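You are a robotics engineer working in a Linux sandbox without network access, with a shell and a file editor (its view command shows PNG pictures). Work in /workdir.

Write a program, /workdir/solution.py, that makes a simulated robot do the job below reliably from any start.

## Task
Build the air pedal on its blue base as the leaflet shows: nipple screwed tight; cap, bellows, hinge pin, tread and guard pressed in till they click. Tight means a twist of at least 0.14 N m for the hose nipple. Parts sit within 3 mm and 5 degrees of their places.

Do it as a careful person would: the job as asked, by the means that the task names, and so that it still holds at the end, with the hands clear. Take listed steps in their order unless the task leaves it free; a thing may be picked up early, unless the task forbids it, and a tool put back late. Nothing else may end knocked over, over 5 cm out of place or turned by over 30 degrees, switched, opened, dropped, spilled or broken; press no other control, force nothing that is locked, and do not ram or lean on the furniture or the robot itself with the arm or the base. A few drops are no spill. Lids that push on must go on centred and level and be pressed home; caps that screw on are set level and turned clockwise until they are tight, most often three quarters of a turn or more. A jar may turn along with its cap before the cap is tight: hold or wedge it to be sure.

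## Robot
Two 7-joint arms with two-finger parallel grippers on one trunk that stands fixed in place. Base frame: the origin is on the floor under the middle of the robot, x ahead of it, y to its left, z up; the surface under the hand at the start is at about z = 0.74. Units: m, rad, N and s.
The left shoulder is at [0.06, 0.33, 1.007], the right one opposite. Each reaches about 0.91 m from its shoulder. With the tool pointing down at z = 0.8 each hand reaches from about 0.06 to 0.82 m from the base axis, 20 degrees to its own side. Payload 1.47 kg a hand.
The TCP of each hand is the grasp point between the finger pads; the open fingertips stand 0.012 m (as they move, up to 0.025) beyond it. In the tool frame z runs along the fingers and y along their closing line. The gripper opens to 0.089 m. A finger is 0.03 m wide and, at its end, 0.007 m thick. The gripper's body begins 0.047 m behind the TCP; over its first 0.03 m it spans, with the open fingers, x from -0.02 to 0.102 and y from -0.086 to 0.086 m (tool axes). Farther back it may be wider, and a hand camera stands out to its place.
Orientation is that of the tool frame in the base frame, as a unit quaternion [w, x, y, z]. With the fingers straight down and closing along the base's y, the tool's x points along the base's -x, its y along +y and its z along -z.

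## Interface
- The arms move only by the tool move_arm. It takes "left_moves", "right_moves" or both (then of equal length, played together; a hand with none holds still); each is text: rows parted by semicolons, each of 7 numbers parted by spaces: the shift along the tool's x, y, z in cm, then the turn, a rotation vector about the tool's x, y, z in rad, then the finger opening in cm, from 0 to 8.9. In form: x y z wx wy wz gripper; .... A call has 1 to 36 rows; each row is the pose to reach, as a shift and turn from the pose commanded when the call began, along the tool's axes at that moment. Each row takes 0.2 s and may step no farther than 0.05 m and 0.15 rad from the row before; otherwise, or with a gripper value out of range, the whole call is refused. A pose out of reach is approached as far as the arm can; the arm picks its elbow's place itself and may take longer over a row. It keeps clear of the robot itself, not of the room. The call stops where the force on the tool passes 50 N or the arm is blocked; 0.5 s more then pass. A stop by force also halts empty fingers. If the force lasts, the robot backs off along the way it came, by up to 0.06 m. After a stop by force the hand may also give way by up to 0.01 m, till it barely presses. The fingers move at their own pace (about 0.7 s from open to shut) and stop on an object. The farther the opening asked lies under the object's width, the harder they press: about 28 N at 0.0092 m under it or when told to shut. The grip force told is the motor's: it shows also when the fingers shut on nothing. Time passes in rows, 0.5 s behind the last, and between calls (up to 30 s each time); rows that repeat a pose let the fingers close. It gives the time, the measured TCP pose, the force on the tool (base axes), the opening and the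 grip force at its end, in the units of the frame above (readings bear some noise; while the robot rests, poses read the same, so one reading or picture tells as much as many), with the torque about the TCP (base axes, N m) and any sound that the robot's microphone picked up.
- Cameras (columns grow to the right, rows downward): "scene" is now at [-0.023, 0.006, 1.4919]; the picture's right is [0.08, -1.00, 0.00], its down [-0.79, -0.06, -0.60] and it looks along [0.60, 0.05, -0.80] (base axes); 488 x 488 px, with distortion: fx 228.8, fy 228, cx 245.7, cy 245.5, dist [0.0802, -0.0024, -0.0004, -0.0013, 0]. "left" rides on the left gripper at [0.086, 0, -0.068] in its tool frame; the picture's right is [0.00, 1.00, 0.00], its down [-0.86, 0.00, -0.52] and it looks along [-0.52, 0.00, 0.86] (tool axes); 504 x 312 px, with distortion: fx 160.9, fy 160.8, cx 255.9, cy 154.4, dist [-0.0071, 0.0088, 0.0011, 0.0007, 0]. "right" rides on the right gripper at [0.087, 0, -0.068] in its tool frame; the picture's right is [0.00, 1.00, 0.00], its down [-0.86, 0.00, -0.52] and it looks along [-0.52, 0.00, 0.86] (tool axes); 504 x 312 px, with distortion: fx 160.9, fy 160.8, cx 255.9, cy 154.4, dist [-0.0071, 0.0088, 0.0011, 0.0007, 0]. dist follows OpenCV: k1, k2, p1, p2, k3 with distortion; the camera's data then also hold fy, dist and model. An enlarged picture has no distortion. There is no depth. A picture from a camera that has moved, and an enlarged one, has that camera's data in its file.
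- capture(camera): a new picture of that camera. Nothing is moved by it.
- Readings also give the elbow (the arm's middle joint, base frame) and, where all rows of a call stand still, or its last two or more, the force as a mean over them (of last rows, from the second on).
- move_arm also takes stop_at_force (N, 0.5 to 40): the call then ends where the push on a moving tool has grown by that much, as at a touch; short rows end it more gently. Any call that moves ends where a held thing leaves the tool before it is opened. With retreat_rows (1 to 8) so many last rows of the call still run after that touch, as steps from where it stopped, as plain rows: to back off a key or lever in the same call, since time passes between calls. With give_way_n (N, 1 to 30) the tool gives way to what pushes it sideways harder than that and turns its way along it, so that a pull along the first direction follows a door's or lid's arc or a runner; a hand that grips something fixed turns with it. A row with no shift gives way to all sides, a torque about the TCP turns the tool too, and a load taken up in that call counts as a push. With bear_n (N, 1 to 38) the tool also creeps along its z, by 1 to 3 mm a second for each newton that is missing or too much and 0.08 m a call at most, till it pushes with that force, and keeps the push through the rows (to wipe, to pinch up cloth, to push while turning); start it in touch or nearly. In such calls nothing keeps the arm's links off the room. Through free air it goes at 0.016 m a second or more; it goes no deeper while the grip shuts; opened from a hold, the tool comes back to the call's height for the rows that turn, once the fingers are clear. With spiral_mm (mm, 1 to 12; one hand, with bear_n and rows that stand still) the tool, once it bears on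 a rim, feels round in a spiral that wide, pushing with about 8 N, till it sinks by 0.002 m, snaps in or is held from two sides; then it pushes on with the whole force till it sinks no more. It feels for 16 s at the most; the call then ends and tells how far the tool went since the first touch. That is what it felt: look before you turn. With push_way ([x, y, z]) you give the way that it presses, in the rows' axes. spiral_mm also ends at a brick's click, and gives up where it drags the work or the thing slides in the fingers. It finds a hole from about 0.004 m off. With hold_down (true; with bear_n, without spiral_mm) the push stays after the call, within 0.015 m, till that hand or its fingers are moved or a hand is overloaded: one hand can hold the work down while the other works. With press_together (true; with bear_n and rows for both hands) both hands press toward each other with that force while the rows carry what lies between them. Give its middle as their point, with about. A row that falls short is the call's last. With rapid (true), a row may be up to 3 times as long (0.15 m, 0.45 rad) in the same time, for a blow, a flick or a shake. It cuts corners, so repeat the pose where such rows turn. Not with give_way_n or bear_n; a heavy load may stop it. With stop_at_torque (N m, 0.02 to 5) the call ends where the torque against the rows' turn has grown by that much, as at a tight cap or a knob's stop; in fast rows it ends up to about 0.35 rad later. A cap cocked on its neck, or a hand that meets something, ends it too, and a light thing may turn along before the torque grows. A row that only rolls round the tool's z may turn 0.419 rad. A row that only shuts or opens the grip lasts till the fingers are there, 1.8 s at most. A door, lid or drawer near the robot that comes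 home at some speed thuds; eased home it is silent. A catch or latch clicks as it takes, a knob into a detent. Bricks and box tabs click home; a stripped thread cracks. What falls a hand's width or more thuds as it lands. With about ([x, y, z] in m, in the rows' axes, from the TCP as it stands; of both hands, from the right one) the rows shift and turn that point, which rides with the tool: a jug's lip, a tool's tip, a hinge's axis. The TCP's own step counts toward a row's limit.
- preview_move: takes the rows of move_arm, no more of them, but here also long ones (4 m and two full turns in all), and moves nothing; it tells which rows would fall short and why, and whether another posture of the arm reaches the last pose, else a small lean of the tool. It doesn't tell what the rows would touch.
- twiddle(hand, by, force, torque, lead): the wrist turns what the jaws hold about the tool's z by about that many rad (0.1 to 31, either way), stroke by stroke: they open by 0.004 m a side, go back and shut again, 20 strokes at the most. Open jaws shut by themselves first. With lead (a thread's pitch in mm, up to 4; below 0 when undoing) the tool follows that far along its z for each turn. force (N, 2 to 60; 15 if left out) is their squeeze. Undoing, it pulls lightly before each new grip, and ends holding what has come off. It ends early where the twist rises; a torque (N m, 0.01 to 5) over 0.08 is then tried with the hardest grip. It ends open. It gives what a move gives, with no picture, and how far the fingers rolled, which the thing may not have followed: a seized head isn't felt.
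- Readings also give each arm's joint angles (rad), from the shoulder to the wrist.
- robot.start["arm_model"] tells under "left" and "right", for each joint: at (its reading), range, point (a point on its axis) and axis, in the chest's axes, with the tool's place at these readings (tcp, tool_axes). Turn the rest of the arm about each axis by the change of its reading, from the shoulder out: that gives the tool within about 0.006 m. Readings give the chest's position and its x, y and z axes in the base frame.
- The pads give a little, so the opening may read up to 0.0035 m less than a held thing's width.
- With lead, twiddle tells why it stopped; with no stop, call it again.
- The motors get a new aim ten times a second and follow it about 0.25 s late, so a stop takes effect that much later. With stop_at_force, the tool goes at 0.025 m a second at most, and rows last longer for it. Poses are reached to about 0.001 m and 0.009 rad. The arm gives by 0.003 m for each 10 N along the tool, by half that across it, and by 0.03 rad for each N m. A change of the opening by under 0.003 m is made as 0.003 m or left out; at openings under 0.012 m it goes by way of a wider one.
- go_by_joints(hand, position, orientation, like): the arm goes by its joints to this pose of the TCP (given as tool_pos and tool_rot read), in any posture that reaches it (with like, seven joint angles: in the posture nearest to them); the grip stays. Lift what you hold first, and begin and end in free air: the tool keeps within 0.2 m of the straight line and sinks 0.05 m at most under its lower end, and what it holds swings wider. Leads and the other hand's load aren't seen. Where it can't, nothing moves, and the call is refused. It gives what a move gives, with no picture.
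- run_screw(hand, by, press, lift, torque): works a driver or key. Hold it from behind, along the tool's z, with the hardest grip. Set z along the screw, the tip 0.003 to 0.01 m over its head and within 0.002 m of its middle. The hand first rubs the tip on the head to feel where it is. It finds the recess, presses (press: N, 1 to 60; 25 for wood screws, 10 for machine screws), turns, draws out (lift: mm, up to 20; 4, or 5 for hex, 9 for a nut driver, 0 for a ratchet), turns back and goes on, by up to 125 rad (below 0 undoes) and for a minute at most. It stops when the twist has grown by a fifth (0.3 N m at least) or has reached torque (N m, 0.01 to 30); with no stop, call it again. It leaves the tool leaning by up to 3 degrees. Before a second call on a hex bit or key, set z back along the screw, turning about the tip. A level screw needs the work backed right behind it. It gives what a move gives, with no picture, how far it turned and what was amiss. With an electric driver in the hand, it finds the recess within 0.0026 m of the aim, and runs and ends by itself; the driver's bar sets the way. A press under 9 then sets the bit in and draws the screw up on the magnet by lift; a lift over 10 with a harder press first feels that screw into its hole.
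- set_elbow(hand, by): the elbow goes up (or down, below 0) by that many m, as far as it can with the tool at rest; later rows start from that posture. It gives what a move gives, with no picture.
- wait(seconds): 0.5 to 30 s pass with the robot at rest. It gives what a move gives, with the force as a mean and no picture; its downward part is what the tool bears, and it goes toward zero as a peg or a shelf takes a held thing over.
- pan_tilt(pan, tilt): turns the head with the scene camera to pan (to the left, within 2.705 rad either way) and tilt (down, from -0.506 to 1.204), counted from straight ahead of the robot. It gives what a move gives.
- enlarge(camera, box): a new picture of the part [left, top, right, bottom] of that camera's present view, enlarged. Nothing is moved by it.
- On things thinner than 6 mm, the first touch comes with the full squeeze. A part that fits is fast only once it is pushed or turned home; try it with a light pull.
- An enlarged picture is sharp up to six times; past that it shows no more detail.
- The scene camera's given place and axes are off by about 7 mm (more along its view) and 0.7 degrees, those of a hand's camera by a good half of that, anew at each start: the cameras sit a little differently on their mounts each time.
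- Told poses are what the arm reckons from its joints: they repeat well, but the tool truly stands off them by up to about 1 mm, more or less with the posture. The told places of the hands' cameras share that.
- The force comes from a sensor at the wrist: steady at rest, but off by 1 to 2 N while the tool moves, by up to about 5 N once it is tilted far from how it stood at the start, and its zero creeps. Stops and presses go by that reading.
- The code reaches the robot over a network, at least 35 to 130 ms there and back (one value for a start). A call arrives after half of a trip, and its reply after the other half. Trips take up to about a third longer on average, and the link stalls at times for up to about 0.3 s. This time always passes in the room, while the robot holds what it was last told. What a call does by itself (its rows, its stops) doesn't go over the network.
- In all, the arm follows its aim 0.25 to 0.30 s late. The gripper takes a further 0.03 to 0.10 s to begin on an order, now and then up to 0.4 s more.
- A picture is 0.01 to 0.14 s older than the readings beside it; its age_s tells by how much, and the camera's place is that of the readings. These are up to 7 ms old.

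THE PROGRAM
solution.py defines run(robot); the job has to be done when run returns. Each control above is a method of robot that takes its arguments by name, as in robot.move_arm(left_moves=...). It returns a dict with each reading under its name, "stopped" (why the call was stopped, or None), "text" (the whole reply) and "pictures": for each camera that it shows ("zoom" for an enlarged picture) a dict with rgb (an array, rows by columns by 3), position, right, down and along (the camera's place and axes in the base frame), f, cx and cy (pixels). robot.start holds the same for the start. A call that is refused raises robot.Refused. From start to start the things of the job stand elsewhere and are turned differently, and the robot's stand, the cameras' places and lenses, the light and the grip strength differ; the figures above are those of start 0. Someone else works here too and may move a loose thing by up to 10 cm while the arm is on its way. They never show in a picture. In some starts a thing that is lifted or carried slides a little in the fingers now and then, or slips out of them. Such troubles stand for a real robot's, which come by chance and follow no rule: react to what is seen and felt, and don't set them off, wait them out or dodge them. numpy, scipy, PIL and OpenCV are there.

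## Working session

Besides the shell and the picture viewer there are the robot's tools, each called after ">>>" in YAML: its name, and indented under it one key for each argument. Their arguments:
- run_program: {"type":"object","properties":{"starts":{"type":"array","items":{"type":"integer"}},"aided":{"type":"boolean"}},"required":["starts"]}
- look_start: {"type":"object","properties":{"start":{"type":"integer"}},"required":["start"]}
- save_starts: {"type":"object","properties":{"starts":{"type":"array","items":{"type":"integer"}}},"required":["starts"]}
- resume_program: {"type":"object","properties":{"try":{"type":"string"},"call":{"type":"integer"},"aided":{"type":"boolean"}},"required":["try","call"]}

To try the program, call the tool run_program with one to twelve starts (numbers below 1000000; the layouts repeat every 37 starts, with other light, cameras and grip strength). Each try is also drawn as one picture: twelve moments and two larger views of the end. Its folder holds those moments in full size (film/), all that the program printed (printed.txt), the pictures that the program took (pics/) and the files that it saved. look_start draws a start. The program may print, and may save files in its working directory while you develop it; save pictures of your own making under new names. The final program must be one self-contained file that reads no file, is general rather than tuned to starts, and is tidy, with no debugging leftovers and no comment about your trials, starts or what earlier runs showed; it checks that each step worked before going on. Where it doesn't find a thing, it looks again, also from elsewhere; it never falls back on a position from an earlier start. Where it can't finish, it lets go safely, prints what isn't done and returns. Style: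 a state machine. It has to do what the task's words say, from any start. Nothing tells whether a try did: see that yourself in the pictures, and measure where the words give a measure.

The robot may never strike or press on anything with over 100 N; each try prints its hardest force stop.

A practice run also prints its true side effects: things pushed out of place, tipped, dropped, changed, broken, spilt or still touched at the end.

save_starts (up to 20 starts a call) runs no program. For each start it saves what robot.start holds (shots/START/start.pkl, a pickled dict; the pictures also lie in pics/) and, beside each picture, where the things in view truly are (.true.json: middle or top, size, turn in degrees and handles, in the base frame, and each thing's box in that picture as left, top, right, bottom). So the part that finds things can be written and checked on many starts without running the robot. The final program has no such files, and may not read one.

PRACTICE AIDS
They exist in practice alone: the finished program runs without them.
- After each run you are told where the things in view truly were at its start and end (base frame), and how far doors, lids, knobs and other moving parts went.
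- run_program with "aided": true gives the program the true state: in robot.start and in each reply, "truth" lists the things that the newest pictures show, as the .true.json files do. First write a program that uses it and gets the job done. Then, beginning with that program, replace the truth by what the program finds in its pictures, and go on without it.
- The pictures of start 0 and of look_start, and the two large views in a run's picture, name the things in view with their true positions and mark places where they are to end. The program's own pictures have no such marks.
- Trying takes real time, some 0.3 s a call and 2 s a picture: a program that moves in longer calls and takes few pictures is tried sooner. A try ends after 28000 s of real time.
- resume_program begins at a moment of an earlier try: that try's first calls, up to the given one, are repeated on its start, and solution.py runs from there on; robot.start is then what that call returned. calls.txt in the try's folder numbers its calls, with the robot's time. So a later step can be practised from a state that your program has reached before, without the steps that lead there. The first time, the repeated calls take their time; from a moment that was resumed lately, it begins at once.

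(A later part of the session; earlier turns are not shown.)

```bash
cd /workdir; grep -v '^     ' runs/047_start100020/log.txt | grep -v 'true base' | cut -c1-220 | sed -n '200,300p'; echo; sed -n '/^SEAT step 0 nipple  \[calls 80/,/^SURVEY step 0 nipple  \[calls 97/p' runs/047_start100020/log.txt | cut -c1-250
```

```text
SURVEY step 0 nipple  [calls 197 views 99 real 977s] l tilt 14 yaw 149 cam^
   base v99 scene [0.58] at [624.6 -2.6 740.0] -1.3 moved [6.8 -0.8 0.1][0.1 0.2 0.2]
   seek v101 scene nipple 0.84 at [725.8 -4.4 757.7] moved [28.8 -1.7 -17.8][-0.1 0.7 -0.0]
TAKE step 0 nipple  [calls 198 views 102 real 989s] l tilt 0 yaw 90 camv
   plan nipple left cost 0.66 w 24 tilt 24 yaw 172 cam^ 
    ~ true nipple [708.0 -3.0 775.0] yaw 108.0 tilt 0 mine [725.8 -4.4 757.7]
   seek v102 left nipple 1.04 at [708.5 -3.4 775.5] moved [-17.3 1.0 17.8][0.2 -0.8 0.0]
    ~ true nipple [708.0 -3.0 775.0] yaw 108.0 tilt 0 mine [708.5 -3.4 775.5]
   refine v103 take_state nipple 0.72 [-0.2 0.0 -0.0][-0.1 -0.9 0.0]
   refine v103 take_state nipple 0.74 [-0.1 -0.0 0.1][0.5 0.2 0.0]
SEAT step 0 nipple  [calls 206 views 104 real 1014s] l tilt 23 yaw 171 cam^
    ~ true nipple [702.0 -4.0 816.0] yaw 95.0 tilt 14 mine [702.6 -4.2 817.3]
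   load v104 nipple 0.50/0.51 in tool [0.1 -0.6 0.4][0.0 0.0 0.0]
   base v104 left [0.26] at [624.6 -2.6 740.0] -1.3 moved [0.0 0.0 0.0][0.0 0.0 0.0]
!! SETBACK the base is not where it was
RECOVER step 0 nipple  [calls 208 views 105 real 1020s] l tilt 23 yaw 156 cam^
PUT_DOWN step 0 nipple  [calls 210 views 105 real 1023s] l tilt 23 yaw 156 cam^
SURVEY step 0 nipple  [calls 216 views 105 real 1036s] l tilt 24 yaw 172 cam^
   base v105 scene [0.47 0.78 0.79 0.32] at [642.6 -3.5 739.9] -1.4 moved [17.9 -0.8 -0.1][-0.1 -0.2 -0.1]
   seek v107 scene nipple 0.72 at [716.7 -5.5 780.2] moved [8.2 -2.0 4.7][-0.4 -0.3 -0.0]
   seek v108 scene nipple 0.33 at [835.6 -464.6 754.0] moved [7.0 6.5 1.9][46.5 26.9 57.6]
   seek v109 scene nipple 0.12 at [343.2 400.0 754.0] moved [1.6 14.4 1.9][-15.5 57.9 66.6]
   seek v110 scene nipple 0.29 at [491.1 205.0 760.1] moved [-7.7 -2.2 8.0][0.0 0.0 -3.9]
   seek v111 scene nipple 0.30 at [591.3 -132.8 763.0] moved [-8.8 -2.2 10.9][93.3 -93.3 -34.0]
TAKE step 0 nipple  [calls 217 views 112 real 1072s] l tilt 0 yaw 90 camv
   plan nipple right cost 0.34 w 24 tilt 12 yaw -120 cam^ 
    ~ true nipple [722.0 -4.0 775.0] yaw 112.0 tilt 0 mine [716.7 -5.5 780.2]
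   seek v112 right nipple 0.96 at [721.0 -5.2 776.1] moved [4.3 0.2 -4.1][1.5 0.2 0.0]
    ~ true nipple [722.0 -4.0 775.0] yaw 112.0 tilt 0 mine [721.0 -5.2 776.1]
   refine v113 take_state nipple 0.71 [0.1 0.2 -0.1][0.6 0.3 0.0]
   refine v113 take_state nipple 0.74 [0.0 -0.1 -0.5][0.5 0.0 0.0]
SEAT step 0 nipple  [calls 225 views 114 real 1102s] r tilt 13 yaw -120 cam^
    ~ true nipple [720.0 -4.0 814.0] yaw 97.0 tilt 13 mine [719.7 -4.6 817.4]
   load v114 nipple 0.43/0.50 in tool [0.0 0.0 0.0][0.0 0.0 0.0]
   base v114 right [0.33] at [642.6 -3.5 739.9] -1.4 moved [0.0 0.0 0.0][0.0 0.0 0.0]
!! SETBACK the base is not where it was
GIVE_UP step 0 nipple  [calls 227 views 115 real 1107s] r tilt 11 yaw -136 cam^
PUT_DOWN step 0 nipple  [calls 227 views 115 real 1107s] r tilt 11 yaw -136 cam^

SEAT step 0 nipple  [calls 80 views 44 real 402s] r tilt 51 yaw -150 cam^
      t: 195.6 r J p[629.2 119.3 848.5] F[-0.9 0.8 -1.1] M[-0.08 -0.12 -0.05] o22.0/24  
      t: 196.9 r J p[643.9 54.6 862.5] F[-1.0 0.5 -0.6] M[-0.07 -0.13 -0.02] o22.0/24  
      t: 198.0 r J p[661.3 10.6 839.1] F[-1.0 0.2 -1.6] M[-0.11 -0.17 0.01] o22.0/23  
      t: 199.0 r r2 p[661.2 10.7 839.4] F[-0.7 0.6 -1.4] M[-0.14 -0.13 -0.04] o22.0/23  
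    ~ true nipple [673.0 -1.0 817.0] yaw -113.0 tilt 2 mine [672.5 -1.1 819.5]
    ~ true base [594.0 0.0 763.0] yaw -90.0 tilt 0 
   load v44 nipple 0.73/0.73 in tool [1.0 -0.5 1.0][0.1 0.2 -0.1]
   base v44 right [0.76] at [594.0 -0.8 739.9] -0.1 moved [0.2 -0.0 0.0][0.1 0.1 0.0]
      t: 201.6 r r7 p[662.0 11.0 806.8] F[-1.0 0.5 -0.8] M[-0.08 -0.11 -0.01] o22.0/23  
    ~ true nipple [674.0 -1.0 785.0] yaw -113.0 tilt 2 mine [672.8 -1.0 785.5]
    ~ true base [594.0 0.0 763.0] yaw -90.0 tilt 0 
   load v45 nipple 0.67/0.80 in tool [-0.4 0.1 0.7][1.2 0.3 -1.0]
   base v45 right [0.73] at [594.1 -0.9 740.3] -0.1 moved [0.1 -0.1 0.3][0.0 0.0 0.0]
      t: 203.2 r r2 p[661.7 10.8 807.1] F[-0.9 0.5 -1.3] M[-0.11 -0.14 -0.02] o22.0/24  
      t: 204.0 r r1 p[661.8 11.0 806.0] F[-0.6 0.7 -1.3] M[-0.14 -0.10 -0.06] o22.0/24  
      t: 204.8 r r1 p[661.7 11.1 804.7] F[-0.7 0.5 -1.4] M[-0.12 -0.13 -0.04] o22.0/24  
      t: 205.7 r r1 p[661.8 10.9 803.5] F[-1.0 0.3 -1.4] M[-0.10 -0.16 0.00] o22.0/23  
      t: 206.5 r r1 p[661.8 10.9 802.3] F[-0.9 0.4 -1.1] M[-0.09 -0.14 -0.01] o22.0/23  
      t: 207.3 r r1 p[661.7 11.1 801.7] F[-1.4 0.4 -0.2] M[-0.08 -0.15 0.01] o22.0/24  
      t: 208.1 r r1 p[661.6 11.3 801.4] F[-1.7 0.4 1.2] M[-0.09 -0.14 0.00] o22.0/23  
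      t: 208.9 r r1 p[661.2 11.6 801.0] F[-2.6 0.0 2.9] M[-0.12 -0.14 -0.01] o22.0/24  
   push depth 22.0 limit 4 -> went 6.1 side [-0.5 0.8 0.0] force 4.2 clicks 0
   short 7.9 off [0.1 0.6 -0.0][0.1 -0.3 -0.0]
      t: 209.9 r r1 p[660.8 11.8 800.1] F[-1.5 0.7 -1.3] M[-0.07 -0.12 0.00] o22.0/24  
   short 6.9 off [-0.4 0.8 -0.0][0.2 -0.1 -0.0]
      t: 210.5 r r3 p[661.8 11.6 805.2] F[-1.3 0.3 0.0] M[-0.13 -0.15 -0.02] o12.4/0 STOP stopped in row 2 (right hand): the held thing left the tool; the commanded pose is now the measured one
!! SETBACK the nipple has slipped out
RECOVER step 0 nipple  [calls 95 views 46 real 434s] r tilt 38 yaw -47 camv
      t: 211.3 l r1 p[329.8 470.1 979.7] F[0.1 0.2 0.2] M[-0.04 0.01 0.01] o12.4/0  
      t: 212.1 r r1 p[661.8 11.6 805.2] F[-1.1 0.3 -0.7] M[-0.10 -0.17 0.00] o12.4/0  
SURVEY step 0 nipple  [calls 97 views 46 real 436s] r tilt 38 yaw -46 camv
```

```bash
cd /workdir; cat src/g_survey.py src/f_sight.py
```

```text
# ----------------------------------------------------------------------------
# Keeping track of the bench
# ----------------------------------------------------------------------------

LOOSE = ('board', 'rest', 'guard', 'treadle', 'tread', 'bellows', 'pin', 'nipple', 'cap', 'spring', 'spring')
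LIKELY, SURE = 0.58, 0.85

# How far a pose may be off, in shift and in turn. IN_HAND and DRAWN_OUT are given in the tool's axes.
FLAT = (0.004, 0.004, 0.0008, 0.006, 0.006, 0.1)
PROPPED = (0.006, 0.006, 0.005, 0.15, 0.15, 0.1)
IN_HAND = (0.0006, 0.001, 0.0006, 0.006, 0.012, 0.006)
SLID = (0.0012, 0.0012, 0.003, 0.05, 0.05, 0.05)
DRAWN_OUT = (0.0003, 0.001, 0.003, 0.01, 0.05, 0.01)
KNOWN = (0.0012, 0.0012, 0.001, 0.004, 0.004, 0.012)
SEATED = (0.002, 0.002, 0.002, 0.05, 0.05, 0.05)
HINGED = (0.0005, 0.0012, 0.0007, 0.005, 0.01, 0.01)

# Further ways in which a part may lie after a fall.
TUMBLES = {
    'nipple': [rot_y(rad(tilt)) @ on_side(0)[:3, :3] for tilt in (-42, 31.5)],
    'pin': [rot_y(rad(-3.3)) @ on_side(0)[:3, :3]],
    'cap': [rot_x(np.pi)],
    'bellows': [on_side(0)[:3, :3]],
    'guard': [rot_x(np.pi / 2), rot_x(np.pi)],
    'treadle': [rot_x(np.pi / 2), rot_x(-np.pi / 2)],
}


def resting(kind, rests, step=15):
    """A thing in each of the rests with its middle over the origin, at headings a step (degrees) apart."""
    shape, poses = SHAPES[kind], []
    for rest in rests:
        centred = shifted(rest, -np.r_[carry(rest, shape.middle)[:2], carry(rest, shape.corners)[:, 2].min()])
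        upright = abs(rest[2, 2]) > 0.9
        span = 360
        if kind in ('tread', 'rest', 'spring') or kind == 'guard' and upright:
            span = 180
        if kind in ROUND and upright:
            span = step
        poses += [frame(R=rot_z(yaw)) @ centred for yaw in rad(np.arange(0, span, step))]
    return poses


def headroom(kind, pose, others):
    """The distance from a part to the nearest thing that it could lean on; below 0 if they overlap."""
    shape, gaps = SHAPES[kind], [0.02]
    for other in others if kind in SEAT_OF else ():
        if np.linalg.norm(other.middle - carry(pose, shape.middle)) < other.shape.radius + shape.radius:
            across = inv(other.pose) @ pose
            gaps += [other.shape.gap(carry(across, shape.rim), 0.02).min(),
                     shape.gap(carry(inv(across), other.shape.rim), 0.02).min()]
    return min(gaps)


def settled(view, kind, pose, others, give=0.0003):
    """A pose moved along the line of sight till it lies on the table or on what is under it."""
    sight = view.eye - carry(pose, SHAPES[kind].middle)
    lowest = carry(pose, SHAPES[kind].corners)[:, 2].min() - TABLE
    steps = [shifted(pose, sight / sight[2] * (rise - lowest)) for rise in np.arange(0, 0.05, 0.001)]
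    return next((step for step in steps if headroom(kind, step, others) > -give), steps[0])


def lies_flat(kind, pose):
    """Whether a pose is one in which a thing rests on a level top."""
    rests = [rest[:3, :3] for rest in RESTS[kind]] + TUMBLES.get(kind, [])
    if kind in ROUND:
        return any(abs(np.arccos(np.clip(pose[2, 2], -1, 1)) - np.arccos(R[2, 2])) < 0.025 for R in rests)
    return any(angle(pose[2, :3], R[2]) < 0.025 for R in rests)


def leeway(kind, pose):
    raised = kind == 'tread' and pose[2, 3] > TABLE + 0.002
    return FLAT if lies_flat(kind, pose) and not raised else PROPPED


def match(search, guesses, reach, others, expected=None):
    """The best fit near any of the guesses. Its score counts paint and edges; an unexpected rest scores less."""
    view, kind = search.view, search.kind
    slope = (RESTS[kind][0] if expected is None else expected)[2, 2]
    span = max(0.002, 0.1 * SHAPES[kind].radius)

    def judged(pose, spread, doubt):
        fit = refine([view], kind, pose, spread, others, span)
        doubt += 0.07 * (abs(fit.pose[2, 2] - slope) > 0.3) - (cap_signs(view, fit.pose) if kind == 'cap' else 0)
        return Fit((fit.score + search.slide(fit.pose, 0)[0]) / 2 - doubt, fit.pose)
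    slid = sorted((search.slide(guess, reach) for guess in guesses), key=lambda found: -found[0])
    slid = slid[:3] + [found for found in slid[3:] if abs(found[1][2, 2] - slope) < 0.3][:1]
    starts = [pose for score, pose in slid if score > max(0.2, 0.8 * slid[0][0])]
    fits = [Fit(0.0, None)]
    for pose in starts + [pose @ on_head(17.5) for pose in starts[:2] if kind == 'cap']:
        low = settled(view, kind, pose, others, 0.003)
        if low[2, 3] > settled(view, kind, pose, ())[2, 3] + 0.002:
            low = settled(view, kind, pose, others)
        fits.append(judged(low, leeway(kind, low), 0))
    flat = best_of(fits)
    if flat.score and kind == 'tread':
        # It may lie on its rest, level or not, and hide most of that.
        sight = view.eye - flat.pose[:3, 3]
        for rise in (0.006, 0.012):
            fit = judged(shifted(flat.pose, sight / sight[2] * (TABLE + rise - flat.pose[2, 3])), PROPPED, 0.1)
            fit = judged(fit.pose, np.multiply(PROPPED, 0.5), 0.1)
            fits += [fit] * bool(carry(fit.pose, SHAPES[kind].corners)[:, 2].min() > TABLE - 0.003)
    if flat.score and kind in SEAT_OF and (flat.score < SURE or headroom(kind, flat.pose, others) < 0.002):
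        middle = carry(flat.pose, SHAPES[kind].middle)
        for lean in [0 * X] + [0.3 * rot_z(a) @ X for a in rad(np.arange(0, 360, 60))]:
            fit = judged(settled(view, kind, turned(flat.pose, lean, middle), others), PROPPED, 0.08)
            fits.append(judged(settled(view, kind, fit.pose, others, 0.001), np.multiply(PROPPED, 0.3), 0.08))
    return best_of(fits)


def best_of(fits):
    return max(fits, key=lambda fit: fit.score)


def hunt(view, kind, bench, others, count=4):
    """Fits for a kind of thing anywhere in a view, the best first."""
    poses, fits = resting(kind, RESTS[kind]), []
    level = TABLE + carry(poses[0], SHAPES[kind].middle)[2]
    centre = view.on_level((view.width / 2, view.height / 2), level)
    reach = SHAPES[kind].radius * (1.1 if kind in ('pin', 'guard') else 0.6)
    for spot in Search(view, kind, centre, others).spots(level, bench.within)[:count]:
        search = Search(view, kind, spot, others)
        fits.append(Fit(*max((search.slide(shifted(pose, (*spot[:2], TABLE)), reach) for pose in poses),
                             key=lambda found: found[0])))
    return sorted((fit for fit in fits if fit.score > 0.2), key=lambda fit: -fit.score)


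def seek(view, kind, pose, reach, others, known=True):
    """The best fit, however the thing may rest, within reach of where it was seen or guessed to be."""
    middle = carry(pose, SHAPES[kind].middle)
    floor = max(TABLE, carry(pose, SHAPES[kind].corners)[:, 2].min())
    search = Search(view, kind, middle, others)

    def around(rests):
        guesses = resting(kind, rests)
        spots = [view.on_level(view.project(middle), floor + carry(guess, SHAPES[kind].middle)[2]) for guess in guesses]
        return [shifted(guess, (*spot[:2], floor)) for guess, spot in zip(guesses, spots)]
    expected = pose if known else None
    fit = match(search, [pose] + around(RESTS[kind]), reach, others, expected)
    if kind == 'pin' and fit.score > LIKELY:
        # It lies level on its board, and with its tip down on the table.
        if fit.pose[2, 3] > TABLE + 0.012:
            return fit
        fit = Fit(LIKELY, fit.pose)
    if kind in TUMBLES and fit.score < SURE:
        fit = best_of([fit, match(search, around([frame(R=R) for R in TUMBLES[kind]]), reach, others, expected)])
    return fit


def find(camera, view, kind, bench, left_at=()):
    """Looks closely for a thing where a hand has left it, and at the likely places in a view."""
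    fit = Fit(0.0, None)
    for pose in [*left_at, *(rough.pose for rough in hunt(view, kind, bench, bench.things))]:
        close = camera.look(carry(pose, SHAPES[kind].corners), 0.025)
        fit = best_of([fit, seek(close, kind, pose, 0.012 + 0.2 * SHAPES[kind].radius, bench.things, False)])
        if fit.score > 0.75:
            break
    if fit.score < (0.45 if kind == 'rest' else LIKELY):
        return None
    bench.things.append(Thing(kind, fit.pose))
    return bench.things[-1]


def levelled(pose):
    return frame((*pose[:2, 3], TABLE), rot_z(heading(pose[:3, 0])))


def fix_base(view, bench, reach=0.03):
    """Brings the base's pose, and with it all that is fitted, into line with a view of the whole base."""
    base, others = bench.base, bench.besides(bench.base)
    level = levelled(base.pose)
    fit = refine([view], 'base', level, FLAT, others, 0.007)
    if fit.score < 0.55:
        search = Search(view, 'base', base.middle)
        for yaw in (0, 0.12, -0.12):
            start = search.slide(turned(level, yaw * UP, base.middle), reach)[1]
            bench.move_base(start)
            fit = max(fit, refine([view], 'base', start, FLAT, others, 0.007), key=lambda f: f.score)
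    bench.move_base(fit.pose if fit.score > 0.45 else level)
    if fit.score <= 0.45:
        raise Setback('the base is not where it was')


def trim_base(view, bench):
    """Trims the base's pose by the close view of a hand, unless that shows too little of it."""
    base, others = bench.base, bench.besides(bench.base)
    if len(Outline(view, base.shape, base.pose, covers_in(view, others)).points) > 70:
        fit = refine([view], 'base', levelled(base.pose), KNOWN, others, 0.005)
        if fit.score < 0.35:
            raise Setback('the base is not where it was')
        bench.move_base(fit.pose)


def fix_load(view, arm, bench):
    """Trims the hold of a hand by how its load shows in a view, so that the camera's own error drops out."""
    thing, kind, others = arm.load, arm.load.kind, bench.besides(arm.load)
    pads = carry(arm.pose, (0, 0, tip_length(arm.opening) - 0.008))
    taken = arm.pose @ inv(arm.first_hold)
    width = (arm.opening + 0.0007) / arm.span if kind in SOFT else 1
    squash = arm.first_hold @ np.diag([1, width, 1, 1]) @ inv(arm.first_hold)
    spread = np.multiply(IN_HAND, (1, 1, 1, 1, 3 if kind == 'pin' else 1, 1))
    fit = refine([view], kind, taken @ squash, spread, others, 0.003, arm.pose[:3, :3], pads)
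    if fit.score < 0.7:
        # It may have slid down. Seen from above, only a slide along the fingers can be measured.
        if angle(view.eye - pads, UP) > rad(30):
            slid = refine([view], kind, shifted(taken @ squash, -0.002 * UP), SLID, others, 0.007, pivot=pads)
        else:
            slid = refine([view], kind, taken @ squash, DRAWN_OUT, others, 0.007, arm.pose[:3, :3], pads)
        fit = slid if slid.score > fit.score + 0.1 else fit
    thing.pose = like(kind, fit.pose @ np.linalg.inv(squash), taken) if fit.score > 0.5 else taken
    arm.hold = inv(thing.pose) @ arm.pose


class Survey:
    """Finds the things with the scene camera, and notices when they have been moved."""

    def __init__(self, camera, bench):
        self.camera, self.bench = camera, bench

    def wide(self):
        return self.camera.look([(x, y, TABLE) for x in (0.33, 1.0) for y in self.bench.sides], 0)

    def landmarks(self):
        """Starts afresh with the base and the leaflet behind it."""
        bench = self.bench
        bench.things = []
        view = self.wide()
        bench.base = find(self.camera, view, 'base', bench)
        if not bench.base:
            raise Setback('the base is not in sight')
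        bench.move_base(levelled(bench.base.pose))
        bench.fence(bench.base)
        guesses = [frame(bench.base.pose[:3, 3] + (0.17, -0.03, 0), rot_z(yaw)) for yaw in rad([-4, 0, 4])]
        leaflet = match(Search(view, 'leaflet', guesses[0][:3, 3]), guesses, 0.16, ())
        if leaflet.score > 0:
            bench.things.append(Thing('leaflet', leaflet.pose))

    def glimpse(self, view, thing):
        return Fit(*Search(view, thing.kind, thing.middle).slide(thing.pose, 0.012))

    def unmoved(self, view, thing):
        if not thing.glimpse:
            return False
        now, then = self.glimpse(view, thing), thing.glimpse
        return now.score > 0.75 * then.score and apart(now.pose, then.pose)[0] < 0.004

    def follow_base(self):
        bench = self.bench
        try:
            fix_base(self.camera.look(bench.base.corners, 0.03), bench)
        except Setback:
            fix_base(self.camera.look(bench.base.corners, 0.12), bench, 0.13)
            fix_base(self.camera.look(bench.base.corners, 0.03), bench)

    def update(self):
        """Forgets the loose things that have moved, and looks for all that are missing."""
        bench = self.bench
        self.follow_base()
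        view = self.wide()
        loose = [t for t in bench.all(*LOOSE) if not t.fitted]
        bench.forget(*[t for t in loose if not self.unmoved(view, t)])
        for k, kind in enumerate(LOOSE):
            if len(bench.all(kind)) < LOOSE[:k + 1].count(kind):
                left_at = [t.pose for t in loose if t.kind == kind and not t.glimpse]
                thing = find(self.camera, view, kind, bench, left_at)
                if thing:
                    thing.glimpse = self.glimpse(view, thing)


# ----------------------------------------------------------------------------
# Finding things in pictures
# ----------------------------------------------------------------------------

# Each paint against the table's wood: log of red/green, of blue/green and of brightness; then their spreads.
PAINTS = {
    'wood': ((0, 0, -0.1), (0.08, 0.15, 0.35)),
    'brown': ((0.16, 0.1, -0.55), (0.08, 0.15, 0.35)),
    'blue': ((-0.62, 0.92, -0.7), (0.25, 0.22, 0.7)),
    'red': ((1.0, 0.3, -0.6), (0.35, 0.25, 0.6)),
    'green': ((-1.0, -0.1, -0.8), (0.4, 0.3, 0.7)),
    'yellow': ((0.08, -1.05, -0.3), (0.13, 0.4, 0.6)),
    'pale': ((-0.23, 0.46, 0.15), (0.1, 0.15, 0.45)),
    'black': ((-0.2, 0.42, -1.4), (0.13, 0.2, 0.45)),
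}
PAINT_OF = {'base': 'blue', 'nipple': 'yellow', 'cap': 'red', 'bellows': 'black', 'spring': 'green', 'pin': 'red',
            'treadle': 'pale', 'tread': 'black', 'guard': 'yellow', 'board': 'brown', 'rest': 'brown',
            'leaflet': 'pale'}


@functools.lru_cache(8)
def paint_maps(view):
    """For each paint, how likely each pixel is to show it."""
    r, g, b = np.log(view.smooth + 4).transpose(2, 0, 1)
    tint = np.stack([r - g, b - g, np.log(view.smooth.mean(2) + 4)], -1)
    woody = (np.abs(tint[..., 0] - 0.16) < 0.2) & (np.abs(tint[..., 1] + 0.42) < 0.27)
    woody &= view.smooth[..., 0] < 252
    woody &= tint[..., 2] >= np.median(tint[woody][:, 2] if woody.any() else 0)
    tint -= np.median(tint[woody], 0) if woody.mean() > 0.01 else (0.2, -0.42, 5.0)
    odds = {}
    for name, (mean, spread) in PAINTS.items():
        miss = np.sum(((tint - np.float32(mean)) / np.float32(spread)) ** 2, -1)
        odds[name] = (1 + miss / 6) ** -5
    total = sum(odds.values())
    return {name: chance / total for name, chance in odds.items()}


@functools.lru_cache(4)
def unribbed(view):
    """A view in which black things show no pattern."""
    plain = copy.copy(view)
    plain.smooth = view.smooth * np.maximum(0, 1 - 1.5 * paint_maps(view)['black'][..., None])
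    return plain


def cap_signs(view, pose):
    """What speaks for a cap's being this way round: a dark hole in one end, a groove near the other."""
    eye = carry(inv(pose), view.eye)
    side = np.degrees(heading(eye))

    def tone(points):
        return view.sample(view.smooth, view.project(carry(pose, points * MM))[None])[0].sum(1) + 1
    wall = np.array([tone(np.insert(arc((0, 0), 7.4, side - 40, side + 40, 15), 2, z, axis=1)).mean()
                     for z in np.arange(12.6, 15.9, 0.2)])
    groove = np.max(1 - wall[4:-4] / np.minimum(wall[:-8], wall[8:]))
    hole = 1 - np.percentile(tone(np.vstack([ring(r, 0) for r in (1, 2.5, 4)])), 15) / np.median(tone(ring(6.3, 0)))
    return groove + 0.5 * (hole - 0.28) * (unit(eye)[2] < -0.15)


def silhouette(view, solids, pose, size=None, scale=1.0, corner=(0, 0)):
    """The pixels that solids cover, in a picture that is shrunk by scale and begins at corner."""
    mask = np.zeros(size or (view.height, view.width), np.uint8)
    for solid in solids:
        pixels = (view.project(carry(pose, solid.corners)) + 0.5) * scale - 0.5 - corner
        cv2.fillConvexPoly(mask, cv2.convexHull(np.int32(np.clip(pixels, -9e3, 9e3) * 16)), 1, shift=4)
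    return mask


def painted(kind):
    return SHAPES[kind].solids[:1] if kind == 'pin' else SHAPES[kind].solids


def covers_in(view, others):
    """What may hide a thing in a view: the other things, and the hand that carries the camera."""
    covers = [(t.shape, t.pose) for t in others]
    return covers + [(hand_shape(round(view.hand[1], 3)), view.hand[0])] if view.hand else covers


def paint_of(view, kind, known=()):
    """Where a view shows the paint of a kind, other than on things that are known."""
    paint = paint_maps(view)[PAINT_OF[kind]].copy()
    alike = [t for t in known if t.kind == 'leaflet' or PAINT_OF[t.kind] == PAINT_OF[kind]]
    for shape, pose in covers_in(view, alike):
        paint[cv2.dilate(silhouette(view, shape.solids, pose), np.ones((3, 3))) > 0] = 0
    return paint


class Search:
    """A view made ready for sliding the outline of one kind of thing across it."""

    def __init__(self, view, kind, place, known=()):
        self.view, self.kind, self.shape = view, kind, SHAPES[kind]
        self.pixel = view.depth(place) / view.f
        self.scale = min(1.0, 26 * self.pixel / self.shape.radius)
        shrunk = functools.partial(cv2.resize, dsize=None, fx=self.scale, fy=self.scale, interpolation=cv2.INTER_AREA)
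        tone = shrunk(np.log((unribbed(view) if kind == 'tread' else view).smooth + 30))
        gx, gy = (cv2.Sobel(tone, cv2.CV_32F, dx, 1 - dx) / 8 for dx in (1, 0))
        xx, xy, yy = (np.sum(a * b, 2) for a, b in ((gx, gx), (gx, gy), (gy, gy)))
        lines = cv2.GaussianBlur(np.dstack([xx - yy, 2 * xy]) / (xx + yy + 0.003)[..., None], (0, 0), 0.7)
        self.paint = shrunk(paint_of(view, kind, known))
        self.field = np.dstack([lines, self.paint])

    def spots(self, level, allowed):
        """The allowed places on a level at which most of the paint gathers."""
        size = self.shape.radius * self.scale / self.pixel
        pixels = np.indices(self.paint.shape)[::-1].transpose(1, 2, 0)
        places = self.view.on_level((pixels + 0.5) / self.scale - 0.5, level)
        gathered = cv2.GaussianBlur(self.paint * allowed(places), (0, 0), 0.55 * size)
        peaks = (gathered == cv2.dilate(gathered, np.ones((int(size) | 1,) * 2))) & (gathered > 0.06)
        return places[peaks][np.argsort(-gathered[peaks])]

    def slide(self, pose, reach):
        """The best score of a pose when it is slid up to reach along the table, and where."""
        view, steps = self.view, int(reach * self.scale / self.pixel) + 1
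        outline = Outline(view, self.shape, pose, covers_in(view, ()), 1 / self.scale)
        if len(outline.pixels) < 12:
            return -1.0, pose
        pixels = np.round((outline.pixels + 0.5) * self.scale - 0.5).astype(int)
        corner = pixels.min(0) - 4
        size = tuple(pixels.max(0)[::-1] + 5 - corner[::-1])
        template = np.zeros(size + (3,), np.float32)
        nx, ny = outline.normals.T
        np.add.at(template, tuple((pixels - corner).T[::-1]), np.c_[nx * nx - ny * ny, 2 * nx * ny, 0 * nx] / len(nx))
        inner = silhouette(view, painted(self.kind), pose, size, self.scale, corner)
        rim = cv2.dilate(inner, np.ones((7, 7))) - inner
        template[..., 2] = 0.7 * (inner / max(1, inner.sum()) - rim / max(1, rim.sum()))
        start = np.float32([[1, 0, steps - corner[0]], [0, 1, steps - corner[1]]])
        window = cv2.warpAffine(self.field, start, (size[1] + 2 * steps, size[0] + 2 * steps), flags=cv2.INTER_NEAREST)
        _, score, _, best = cv2.minMaxLoc(cv2.matchTemplate(window, template, cv2.TM_CCORR))
        middle = carry(pose, self.shape.middle)
        target = view.on_level(view.project(middle) + (np.array(best) - steps) / self.scale, middle[2])
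        return score, shifted(pose, target - middle)


def moved(pose, x, centre, axes):
    """A pose turned about a centre and shifted; x holds the shift and the turn in the given axes."""
    return shifted(turned(pose, axes @ x[3:6], centre), axes @ x[:3])


def misses(view, outline, pose):
    return np.sum((view.project(carry(pose, outline.points)) - outline.found) * outline.normals, 1)


Fit = collections.namedtuple('Fit', 'score pose')


def refine(views, kind, pose, spread, others=(), reach=0.004, axes=np.eye(3), pivot=None):
    """Moves a pose, by about spread, till its edges meet those in the views. The score tells how many do."""
    shape, x = SHAPES[kind], np.zeros(6)
    centre = carry(pose, shape.middle)
    pivot = centre if pivot is None else pivot
    near = [t for t in others if np.linalg.norm(t.middle - centre) < t.shape.radius + shape.radius + 0.06]
    pixel = min(view.depth(centre) / view.f for view in views)
    views = [unribbed(view) for view in views] if kind == 'tread' else views

    def residuals(x):
        return np.concatenate([misses(v, o, moved(pose, x, pivot, axes)) for v, o in zip(views, outlines)])
    for share in (1, 0.25, 0.18, 0.12, 0.08):
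        spacing = np.clip(shape.radius / pixel / 20, 1.5, 4)
        outlines = [Outline(view, shape, moved(pose, x, pivot, axes), covers_in(view, near), spacing) for view in views]
        if sum(len(outline.points) for outline in outlines) < 15:
            return Fit(0.0, pose)
        span = max(2.0, share * reach / pixel)
        if share == 1:
            edges = []
            for view, outline in zip(views, outlines):
                slope, peak = outline.slopes(view, int(span) + 2)
                edges.append(strength(slope[:, 1:-1]) * peak)
                outline.found = outline.pixels
            some = slice(None, None, len(np.vstack(edges)) // 300 + 1)
            x = anneal(np.vstack(edges)[some], derivative(residuals, x)[1][some], spread)
        else:
            for view, outline in zip(views, outlines):
                outline.search(view, span)
            weight = np.concatenate([outline.weight for outline in outlines])
            x = solve(residuals, x, weight / 4, max(1.0, 0.4 * span), spread)
    close = max(1.0, 0.0003 / pixel)
    return Fit(np.mean(weight / (1 + (residuals(x) / close) ** 2)), moved(pose, x, pivot, axes))


def calibrate(views, base, loose, sure=False):
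    """The error of a camera's mount, and the base's true pose, from views of the base."""
    shape, x = SHAPES['base'], np.zeros(12)
    firm = 1e-6 if sure else 1
    spread = np.r_[np.multiply(loose, (0.007, 0.007, 0.014, 0.012, 0.012, 0.012)),
                   0.02 * firm, 0.02 * firm, 1e-6, 1e-6, 1e-6, 0.05 * firm]
    guesses = []
    for view in views:
        view.remount(np.zeros(6))
        start = Search(view, 'base', base[:3, 3]).slide(base, 0.045)[1]
        guesses.append(refine([view], 'base', start, (0.01, 0.01, 0.01, 0.01, 0.01, 0.04), reach=0.009).pose)
    for reach in (2, 7, 5, 3, 2, 2):
        outlines = [Outline(view, shape, guess, covers_in(view, ()), 3) for view, guess in zip(views, guesses)]
        for view, outline in zip(views, outlines):
            outline.search(view, reach)

        def residuals(x):
            for view in views:
                view.remount(x[:6])
            pose = moved(base, x[6:], base[:3, 3], np.eye(3))
            return np.concatenate([misses(view, outline, pose) for view, outline in zip(views, outlines)])
        weight = np.concatenate([outline.weight for outline in outlines])
        for scale in (30, 4, 1):
            x = solve(residuals, x, weight / 4 * scale ** 2, scale, spread)
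        score = np.mean(weight / (1 + residuals(x) ** 2))
        guesses = [moved(base, x[6:], base[:3, 3], np.eye(3))] * len(views)
    return x[:6], Fit(score, guesses[0])
```

```bash
cd /workdir; cat src/c_arm.py src/b_shapes.py src/e_camera.py
```

```text
# ----------------------------------------------------------------------------
# The arms
# ----------------------------------------------------------------------------

class Setback(Exception):
    """A step did not work; it may be tried again."""


class Chain:
    """The kinematics of one arm, for many postures at once."""

    EASY = np.array([0.0, 0.3, 0.0, 1.7, 0.0, 1.2, 0.0])

    def __init__(self, model, chest):
        self.rest = np.array(model['at'])
        self.low, self.high = np.array(model['range']).T
        self.points = carry(chest, model['point'])
        self.axes = unit(np.array(model['axis']) @ chest[:3, :3].T)
        u, _, vt = np.linalg.svd(np.array(model['tool_axes']).T)
        self.tool = chest @ frame(model['tcp'], u @ vt)

    def forward(self, q):
        """Tool poses, and a point on each joint's axis and that axis."""
        T = np.tile(np.eye(4), (len(q), 1, 1))
        points, axes = [], []
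        for point, axis, turn in zip(self.points, self.axes, (q - self.rest).T):
            points.append(T[:, :3, :3] @ point + T[:, :3, 3])
            axes.append(T[:, :3, :3] @ axis)
            step = np.tile(np.eye(4), (len(q), 1, 1))
            step[:, :3, :3] = rot(turn[:, None] * axis)
            step[:, :3, 3] = point - step[:, :3, :3] @ point
            T = T @ step
        return T @ self.tool, np.stack(points, 1), np.stack(axes, 1)

    def inverse(self, poses, seed=None):
        """Postures for the poses, and how strained each is (infinite where there is none)."""
        if seed is None:
            out = poses[:, :3, 3] - 0.2 * poses[:, :3, 2] - self.points[0]
            easy = np.tile(self.EASY, (len(poses), 1))
            easy[:, 0] = -np.arctan2(out[:, 1], out[:, 0])
            q = easy.copy()
            T = self.forward(q)[0]
            q[:, 6] = -rotvec(T[:, :3, :3].transpose(0, 2, 1) @ poses[:, :3, :3])[:, 2]
        else:
            easy = np.broadcast_to(seed, (len(poses), 7))
            q = easy.copy()
        for k in range(26):
            T, points, axes = self.forward(q)
            miss = np.hstack([poses[:, :3, 3] - T[:, :3, 3],
                              0.3 * rotvec(poses[:, :3, :3] @ T[:, :3, :3].transpose(0, 2, 1))])
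            J = np.concatenate([np.cross(axes, T[:, None, :3, 3] - points), 0.3 * axes], 2)
            pull = (easy - q) * [0.2, 0, 0.4, 0, 0.1, 0, 0] * (k < 16)
            want = miss - np.einsum('nji,nj->ni', J, pull)
            damping = (3e-3 if k < 8 else 1e-4) * np.eye(6)
            step = pull + (J @ np.linalg.solve(J.transpose(0, 2, 1) @ J + damping, want[..., None]))[..., 0]
            q += step / np.maximum(1, np.abs(step).max(1, keepdims=True) / 0.5)
        if seed is None:
            q = wrap(q)
        room = np.minimum(q - self.low, self.high - q).min(1)
        strain = (0.1 * np.sum((q[:, [2, 4]] / 1.5) ** 2, 1) + np.maximum(0, 0.6 - room)
                  + 2 * np.maximum(0, 1.0 - q[:, 3]) + np.maximum(0, q[:, 3] - 2.6))
        usable = (np.linalg.norm(miss, axis=1) < 3e-4) & (room > 0.1) & (q[:, 3] > 0.62)
        return q, np.where(usable, strain, np.inf)

    def link_balls(self, q):
        """Balls that cover the forearm."""
        points = self.forward(q)[1]
        share = np.linspace(0, 1, 5)[None, :, None]
        centres = points[:, None, 5] * (1 - share) + points[:, None, 3] * share
        return np.concatenate([centres, np.full(centres.shape[:2] + (1,), 0.07)], 2)


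def between(a, b, share):
    w = rotvec(a[:3, :3].T @ b[:3, :3])
    return frame(a[:3, 3] + share * (b[:3, 3] - a[:3, 3]), a[:3, :3] @ rot(share * w))


def apart(a, b):
    """The distance and the angle between two poses."""
    return np.linalg.norm(a[:3, 3] - b[:3, 3]), np.linalg.norm(rotvec(a[:3, :3].T @ b[:3, :3]))


class Arm:
    """One arm. aim is the pose that it was last told, pose the one that it reads.

    load is the thing in its fingers and hold the tool's pose in that thing's frame."""

    def __init__(self, robot, side):
        self.robot, self.side = robot, side
        start = robot.start
        chest = frame(start['chest position'], np.array(start['chest axes']).T)
        self.chain = Chain(start['arm_model'][side], chest)
        self.note(start)
        self.aim, self.asked = self.pose, WIDEST
        self.load = self.hold = self.first_hold = self.span = None
        self.clicks = 0

    def note(self, reply):
        w, x, y, z = reply[self.side + '_tool_rot']
        self.pose = frame(reply[self.side + '_tool_pos'], Rotation.from_quat([x, y, z, w]).as_matrix())
        self.joints = np.array(reply[self.side + '_joint angles'])
        self.opening, self.squeeze = reply[self.side + '_opening'], reply[self.side + '_grasp_force']
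        self.force = np.array(reply[self.side + '_contact_force'])
        self.torque = np.array(reply[self.side + '_ft_torque'])
        self.stopped, self.text = reply['stopped'], reply['text']

    def order(self, control, **arguments):
        try:
            self.note(control(**arguments))
        except self.robot.Refused as refusal:
            raise Setback('the %s arm refused: %s' % (self.side, refusal))
        self.clicks += 'snap' in self.text or 'click' in self.text
        if self.load:
            self.load.pose = self.pose @ inv(self.hold)

    def play(self, poses, openings=None, **options):
        """Plays the poses as rows. Returns False if it was stopped on the way."""
        openings = np.broadcast_to(self.asked if openings is None else openings, len(poses))
        for first in range(0, len(poses), 36):
            rows = []
            for pose, opening in zip(poses[first:first + 36], openings[first:]):
                step = inv(self.aim) @ pose
                rows.append(' '.join('%.4f' % v for v in (*step[:3, 3] * 100, *rotvec(step[:3, :3]), opening * 100)))
            self.order(self.robot.move_arm, **{self.side + '_moves': ';'.join(rows)}, **options)
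            self.asked = opening
            distance, turn = apart(pose, self.pose)
            adrift = distance > 0.012 + 0.001 * np.linalg.norm(self.force) or turn > 0.15
            self.aim = self.pose if self.stopped or adrift else pose
            if self.stopped:
                return False
        return True

    def rows_to(self, goal, pace=0.04, start=None):
        start = self.aim if start is None else start
        distance, turn = apart(start, goal)
        n = max(1, int(np.ceil(max(distance / pace, turn / 0.14))))
        return [between(start, goal, k / n) for k in range(1, n + 1)]

    def line(self, goal, opening=None, pace=0.04, dwell=0, **options):
        return self.play(self.rows_to(goal, pace) + [goal] * dwell, opening, **options)

    def steer(self, goal, **options):
        """A line that allows for how far the arm stands off its aim."""
        return self.line(goal @ inv(self.pose) @ self.aim, **options)

    def grip(self, opening):
        self.play([self.aim], opening)

    def holding(self):
        return self.squeeze > 1.2 and self.opening > 0.0015

    def take_up(self, thing, hold, span):
        self.load, self.hold, self.first_hold, self.span = thing, hold, hold, span

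    def push(self, way, depth, limit, step=0.002, backstop=None):
        """Feels forward, giving way to the sides, till a click, the depth or the force limit. Returns the force.

        The backstop is another arm that leans back against the push so as to stay where it is."""
        zero, start, clicks = self.force, self.pose[:3, 3], self.clicks
        post = backstop.pose[:3, 3] if backstop else None
        force, aside = 0.0, np.zeros(3)
        for _ in range(70):
            left = depth - (self.pose[:3, 3] - start) @ way
            if left < 0.0003 or force >= limit or self.clicks > clicks:
                break
            if not self.play([shifted(self.aim, way * min(step, left + 0.001) + 0.00015 * aside)]):
                break
            force = (zero - self.force) @ way
            aside = self.force - zero + force * way
            if backstop and force > 5:
                heard = backstop.clicks
                backstop.play([shifted(backstop.aim, np.clip(post - backstop.pose[:3, 3], -0.003, 0.003) * 0.7)])
                self.clicks += backstop.clicks - heard
        return force

    def ease(self):
        """Takes the force off the tool without moving it away."""
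        self.line(frame(self.pose[:3, 3], self.aim[:3, :3]), pace=0.01)

    def homeward(self, point):
        """The level direction from a point to the shoulder."""
        return unit((self.chain.points[0] - point) * [1, 1, 0])

    def twist(self, centre):
        """The torque that the tool feels about an upright line through a point."""
        return self.torque[2] + np.cross(self.pose[:3, 3] - centre, self.force)[2]

    def swing_to(self, goal, posture):
        """Goes by the joints to a pose; where the robot declines that, in rows along the same way."""
        x, y, z, w = Rotation.from_matrix(goal[:3, :3]).as_quat()
        try:
            self.order(self.robot.go_by_joints, hand=self.side, position=goal[:3, 3].tolist(),
                       orientation=[w, x, y, z], like=posture.tolist())
        except Setback:
            rows = [self.aim]
            for pose in [*self.chain.forward(np.linspace(self.joints, posture, 9))[0][1:-1], goal]:
                rows += self.rows_to(pose, start=rows[-1])
            return self.play(rows[1:] + [goal]) and apart(self.pose, goal)[0] < 0.005
        self.aim = self.pose if self.stopped else goal
        return not self.stopped


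# ----------------------------------------------------------------------------
# What the things look like (mm, each in its own frame)
# ----------------------------------------------------------------------------

SIDES = (1, -1)
BOSS, STUD, POST, SLOT, HINGE = (79, 0), (-29, 0), (14, 13), (26, 48), (-74, 32)
PEG_HOLES = (29.3, 85.3)


def mirrored(half):
    return np.vstack([half, np.asarray(half) * [1, -1]])


def oblong(x, y, z):
    return [(x[0], y[0], z), (x[1], y[0], z), (x[1], y[1], z), (x[0], y[1], z)]


def base_shape():
    """Origin under the middle of the plate, x toward the boss."""
    def plate(inset, z):
        half = np.vstack([arc((-87, 48), 12 - inset, 90, 180), arc((49, 48), 12 - inset, 50, 90, 4),
                          arc((79.5, 0), 19.5 - inset, 4, 48)])
        return np.insert(mirrored(half), 2, z, axis=1)

    solids = [Solid(np.vstack([plate(0, 2), plate(0, 10), plate(1, 11)]), 1),
              lathe([(6, 11), (6, 18.5), (4.5, 20)], STUD, drawn=1), lathe([(11.9, 11), (11.9, 23)], BOSS),
              lathe([(8, -38), (8, -36)], HINGE, axis=1)]
    marks = [Mark(ring(4.55, 23, BOSS), UP), Mark(ring(5.3, -38, HINGE, axis=1), (0, -1, 0))]
    for s in SIDES:
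        solids += [lathe([(5, 11), (5, 25), (3, 27)], (POST[0], s * POST[1]), drawn=1),
                   block((-4, 56), (s * 41.5, s * 54.5), (11, 25)),
                   prism([(-87, 11), (-61, 11), (-63, 38), (-69, 42), (-79, 42), (-85, 38)], s * 30, s * 36, axis=1),
                   prism([(s * 30, 42), (s * 36, 42), (s * 36, 47)], -79, -69, axis=0)]
        solids += [prism([(-74, 11), (-74, 13.5), (x, 27.3), (x, 11)], s * 21, s * 29.8, axis=1) for x in (-88, -60)]
        marks.append(Mark(oblong((-1.5, 53.5), (s * 44, s * 52), 25), UP))
    return Shape(solids, marks)


def treadle_shape():
    """Origin in the middle of the hinge axis, x toward the toe."""
    solids = [block((0, 114.4), (-28.9, 28.9), (8.5, 11.7), drawn=1),
              block((111.9, 114.4), (-28.4, 28.4), (-13, 8.5), drawn=1)]
    marks = [Mark(ring(4.2, 11.7, (x, 0)), UP) for x in PEG_HOLES]
    for s in SIDES:
        solids += [lathe([(13.1, s * 25.3), (13.1, s * 28.7)], axis=1),
                   block((12, 112), (s * 25.5, s * 28.7), (1, 8.5), drawn=1)]
        marks.append(Mark(ring(5, s * 28.7, axis=1), (0, s, 0)))
    return Shape(solids, marks)


def guard_shape():
    """Origin between the feet, z toward the roof, y from leg to leg."""
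    solids = [block((-25, 25), (-40, 40), (92, 95))]
    for s in SIDES:
        solids += [block((-25, 25), (s * 46.5, s * 49.5), (0, 85.5)),
                   prism([(s * 49.5, 85.5), (s * 40, 95), (s * 38.7, 92), (s * 46.5, 84.2)], -25, 25, axis=0)]
    return Shape(solids)


# The round parts have z along their axis, and up once they are fitted.
SHAPES = {
    'base': base_shape(),
    'nipple': Shape([lathe([(3, -9), (4, -8), (4, 0)], drawn=1),
                     lathe([(11, 0), (12.2, 1.3), (12.2, 10.7), (11, 12)], drawn=1),
                     lathe([(3.8, 12), (3.8, 22.5), (2.7, 26)], drawn=1)]),
    'cap': Shape([lathe([(7.4, 0), (7.4, 16.8), (4.5, 18.8)], drawn=1)]),
    'bellows': Shape([lathe([(19, 0), (22, 4), (22, 22), (17, 29)], drawn=1)], [Mark(ring(17, 29), UP)]),
    'spring': Shape([lathe([(8.3, 0), (8.3, 29.5)], drawn=1)], [Mark(ring(5.7, 0), -UP), Mark(ring(5.7, 29.5), UP)]),
    'treadle': treadle_shape(),
    'pin': Shape([lathe([(8.7, 0), (8.7, 15.3)], n=8), lathe([(2.2, -78.4), (3.6, -75.6), (3.6, 0)], drawn=1)]),
    'tread': Shape([block((-43.7, 43.7), (-23.8, 23.8), (2.8, 10.5), drawn=1)]
                   + [lathe([(3, 0), (4, 2.8)], (s * 28, 0), n=8, drawn=0) for s in SIDES]),
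    'guard': guard_shape(),
    'board': Shape([block((-75, 75), (-55, 55), (0, 9)), lathe([(4, 9), (4, 21)], (-47, 32)),
                    lathe([(4, 9), (4, 21)], (-2, 32)), lathe([(9, 9), (9, 21)], (48, 30))]),
    'rest': Shape([block((-50, 50), (-34, 34), (0, 8))]
                  + [block((-39, 39), (s * 9, s * 17), (8, 16)) for s in SIDES]),
    'leaflet': Shape([prism([(0, 0), (3, 0), (137, 265), (134, 265)], -210, 210, axis=1, drawn=1),
                      prism([(6, 0), (193, 0), (130, 250)], -208, 208, axis=1, drawn=0)]),
}

WIDEST = 0.089


def tip_length(opening):
    """How far the fingertips stand beyond the TCP; they swing on links 55 mm long."""
    return np.sqrt(0.055 ** 2 - (opening / 2 - 0.009) ** 2) - 0.030


def finger_joints(opening):
    """Where a finger's tip, its knuckle and the far end of its outer link are (y, z in the tool frame, mm)."""
    tip, share = np.array([opening / 2, tip_length(opening)]) / MM, opening / WIDEST
    return tip, tip + (10, -45), np.array([45 + 34 * share, -38 - 28 * share])


@functools.lru_cache(16)
def hand_shape(opening):
    """The hand as its own camera sees it."""
    tip, knuckle, elbow = finger_joints(opening)
    finger = tip + [(-0.3, 0.7), (9, 0.7), (16, -17), (18, -45), (-0.3, -45)]
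    links = np.array([knuckle + (-8, 8), knuckle + (8, 8), elbow + (4, -2), (elbow[0], -80), (4, -80), (4, -55)])
    return Shape([prism(outline * [s, 1], -half, half, axis=0) for outline, half in ((finger, 16), (links, 9))
                  for s in SIDES] + [block((-22, 22), (-50, 50), (-150, -47))])


def hand_balls(opening):
    """Balls (x, y, z, radius, in the tool frame) that cover the hand."""
    (half, tip), knuckle, elbow = finger_joints(opening)
    finger = list(itertools.product((-14.5, -7, 0, 7, 14.5), (half + 1, half + 5),
                                    tip - np.array([1, 6, 12, 19, 26, 32, 38]), [1]))
    finger += itertools.product((-5, 5), [half + 9.5], tip - np.array([10, 18, 26, 34]), [3])
    finger += itertools.product((-9, 0, 9), [half + 10], tip - np.array([43, 50]), [7])
    finger += [(0, *(knuckle + t * (elbow - knuckle)), 11) for t in (0.33, 0.67, 1)]
    balls = finger + [(x, -y, z, r) for x, y, z, r in finger]
    for z in (-56, -70, -88, -110, -135):
        depth = np.interp(z, (-155, -47), (30, 13))
        balls += itertools.product((-depth, depth), (-44, -29, -15, 0, 15, 29, 44), [z], [12])
    balls += itertools.product((83, 103), (-7, 7), (-70, -91), [12])
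    balls += [(70, 0, -97, 13), (52, 0, -109, 13), (0, 0, -165, 48), (0, 0, -205, 50), (0, 0, -247, 55)]
    return np.array(balls, float) * MM


# ----------------------------------------------------------------------------
# The cameras
# ----------------------------------------------------------------------------

class Camera:
    """The scene camera, or the one that rides on an arm. mount is its error, once that is known."""

    def __init__(self, robot, name, data, arm=None):
        self.robot, self.name, self.arm = robot, name, arm
        self.mount = np.zeros(6)
        self.whole = View(data)
        self.seat = inv(arm.pose) @ self.whole.told if arm else None

    def look(self, points, margin=0.012):
        """An enlarged picture that shows the points and a margin (m) round them."""
        whole = self.whole
        if self.arm:
            whole.told = self.arm.pose @ self.seat
        whole.remount(self.mount)
        size = np.array([whole.width, whole.height])
        pixels = whole.project(points)
        pad = margin * whole.f / max(np.median(whole.depth(points)), 0.05)
        low, high = np.clip(pixels.min(0) - pad, 0, size), np.clip(pixels.max(0) + pad, 0, size)
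        half = size / 2 * np.clip(((high - low) / size).max(), 1 / 6, 1)
        centre = np.clip((low + high) / 2, half, size - half)
        box = np.round(np.r_[centre - half, centre + half]).astype(int).tolist()
        view = View(self.robot.enlarge(camera=self.name, box=box)['pictures']['zoom'], self.mount)
        view.hand = (view.told @ inv(self.seat), self.arm.opening) if self.arm else None
        return view
```

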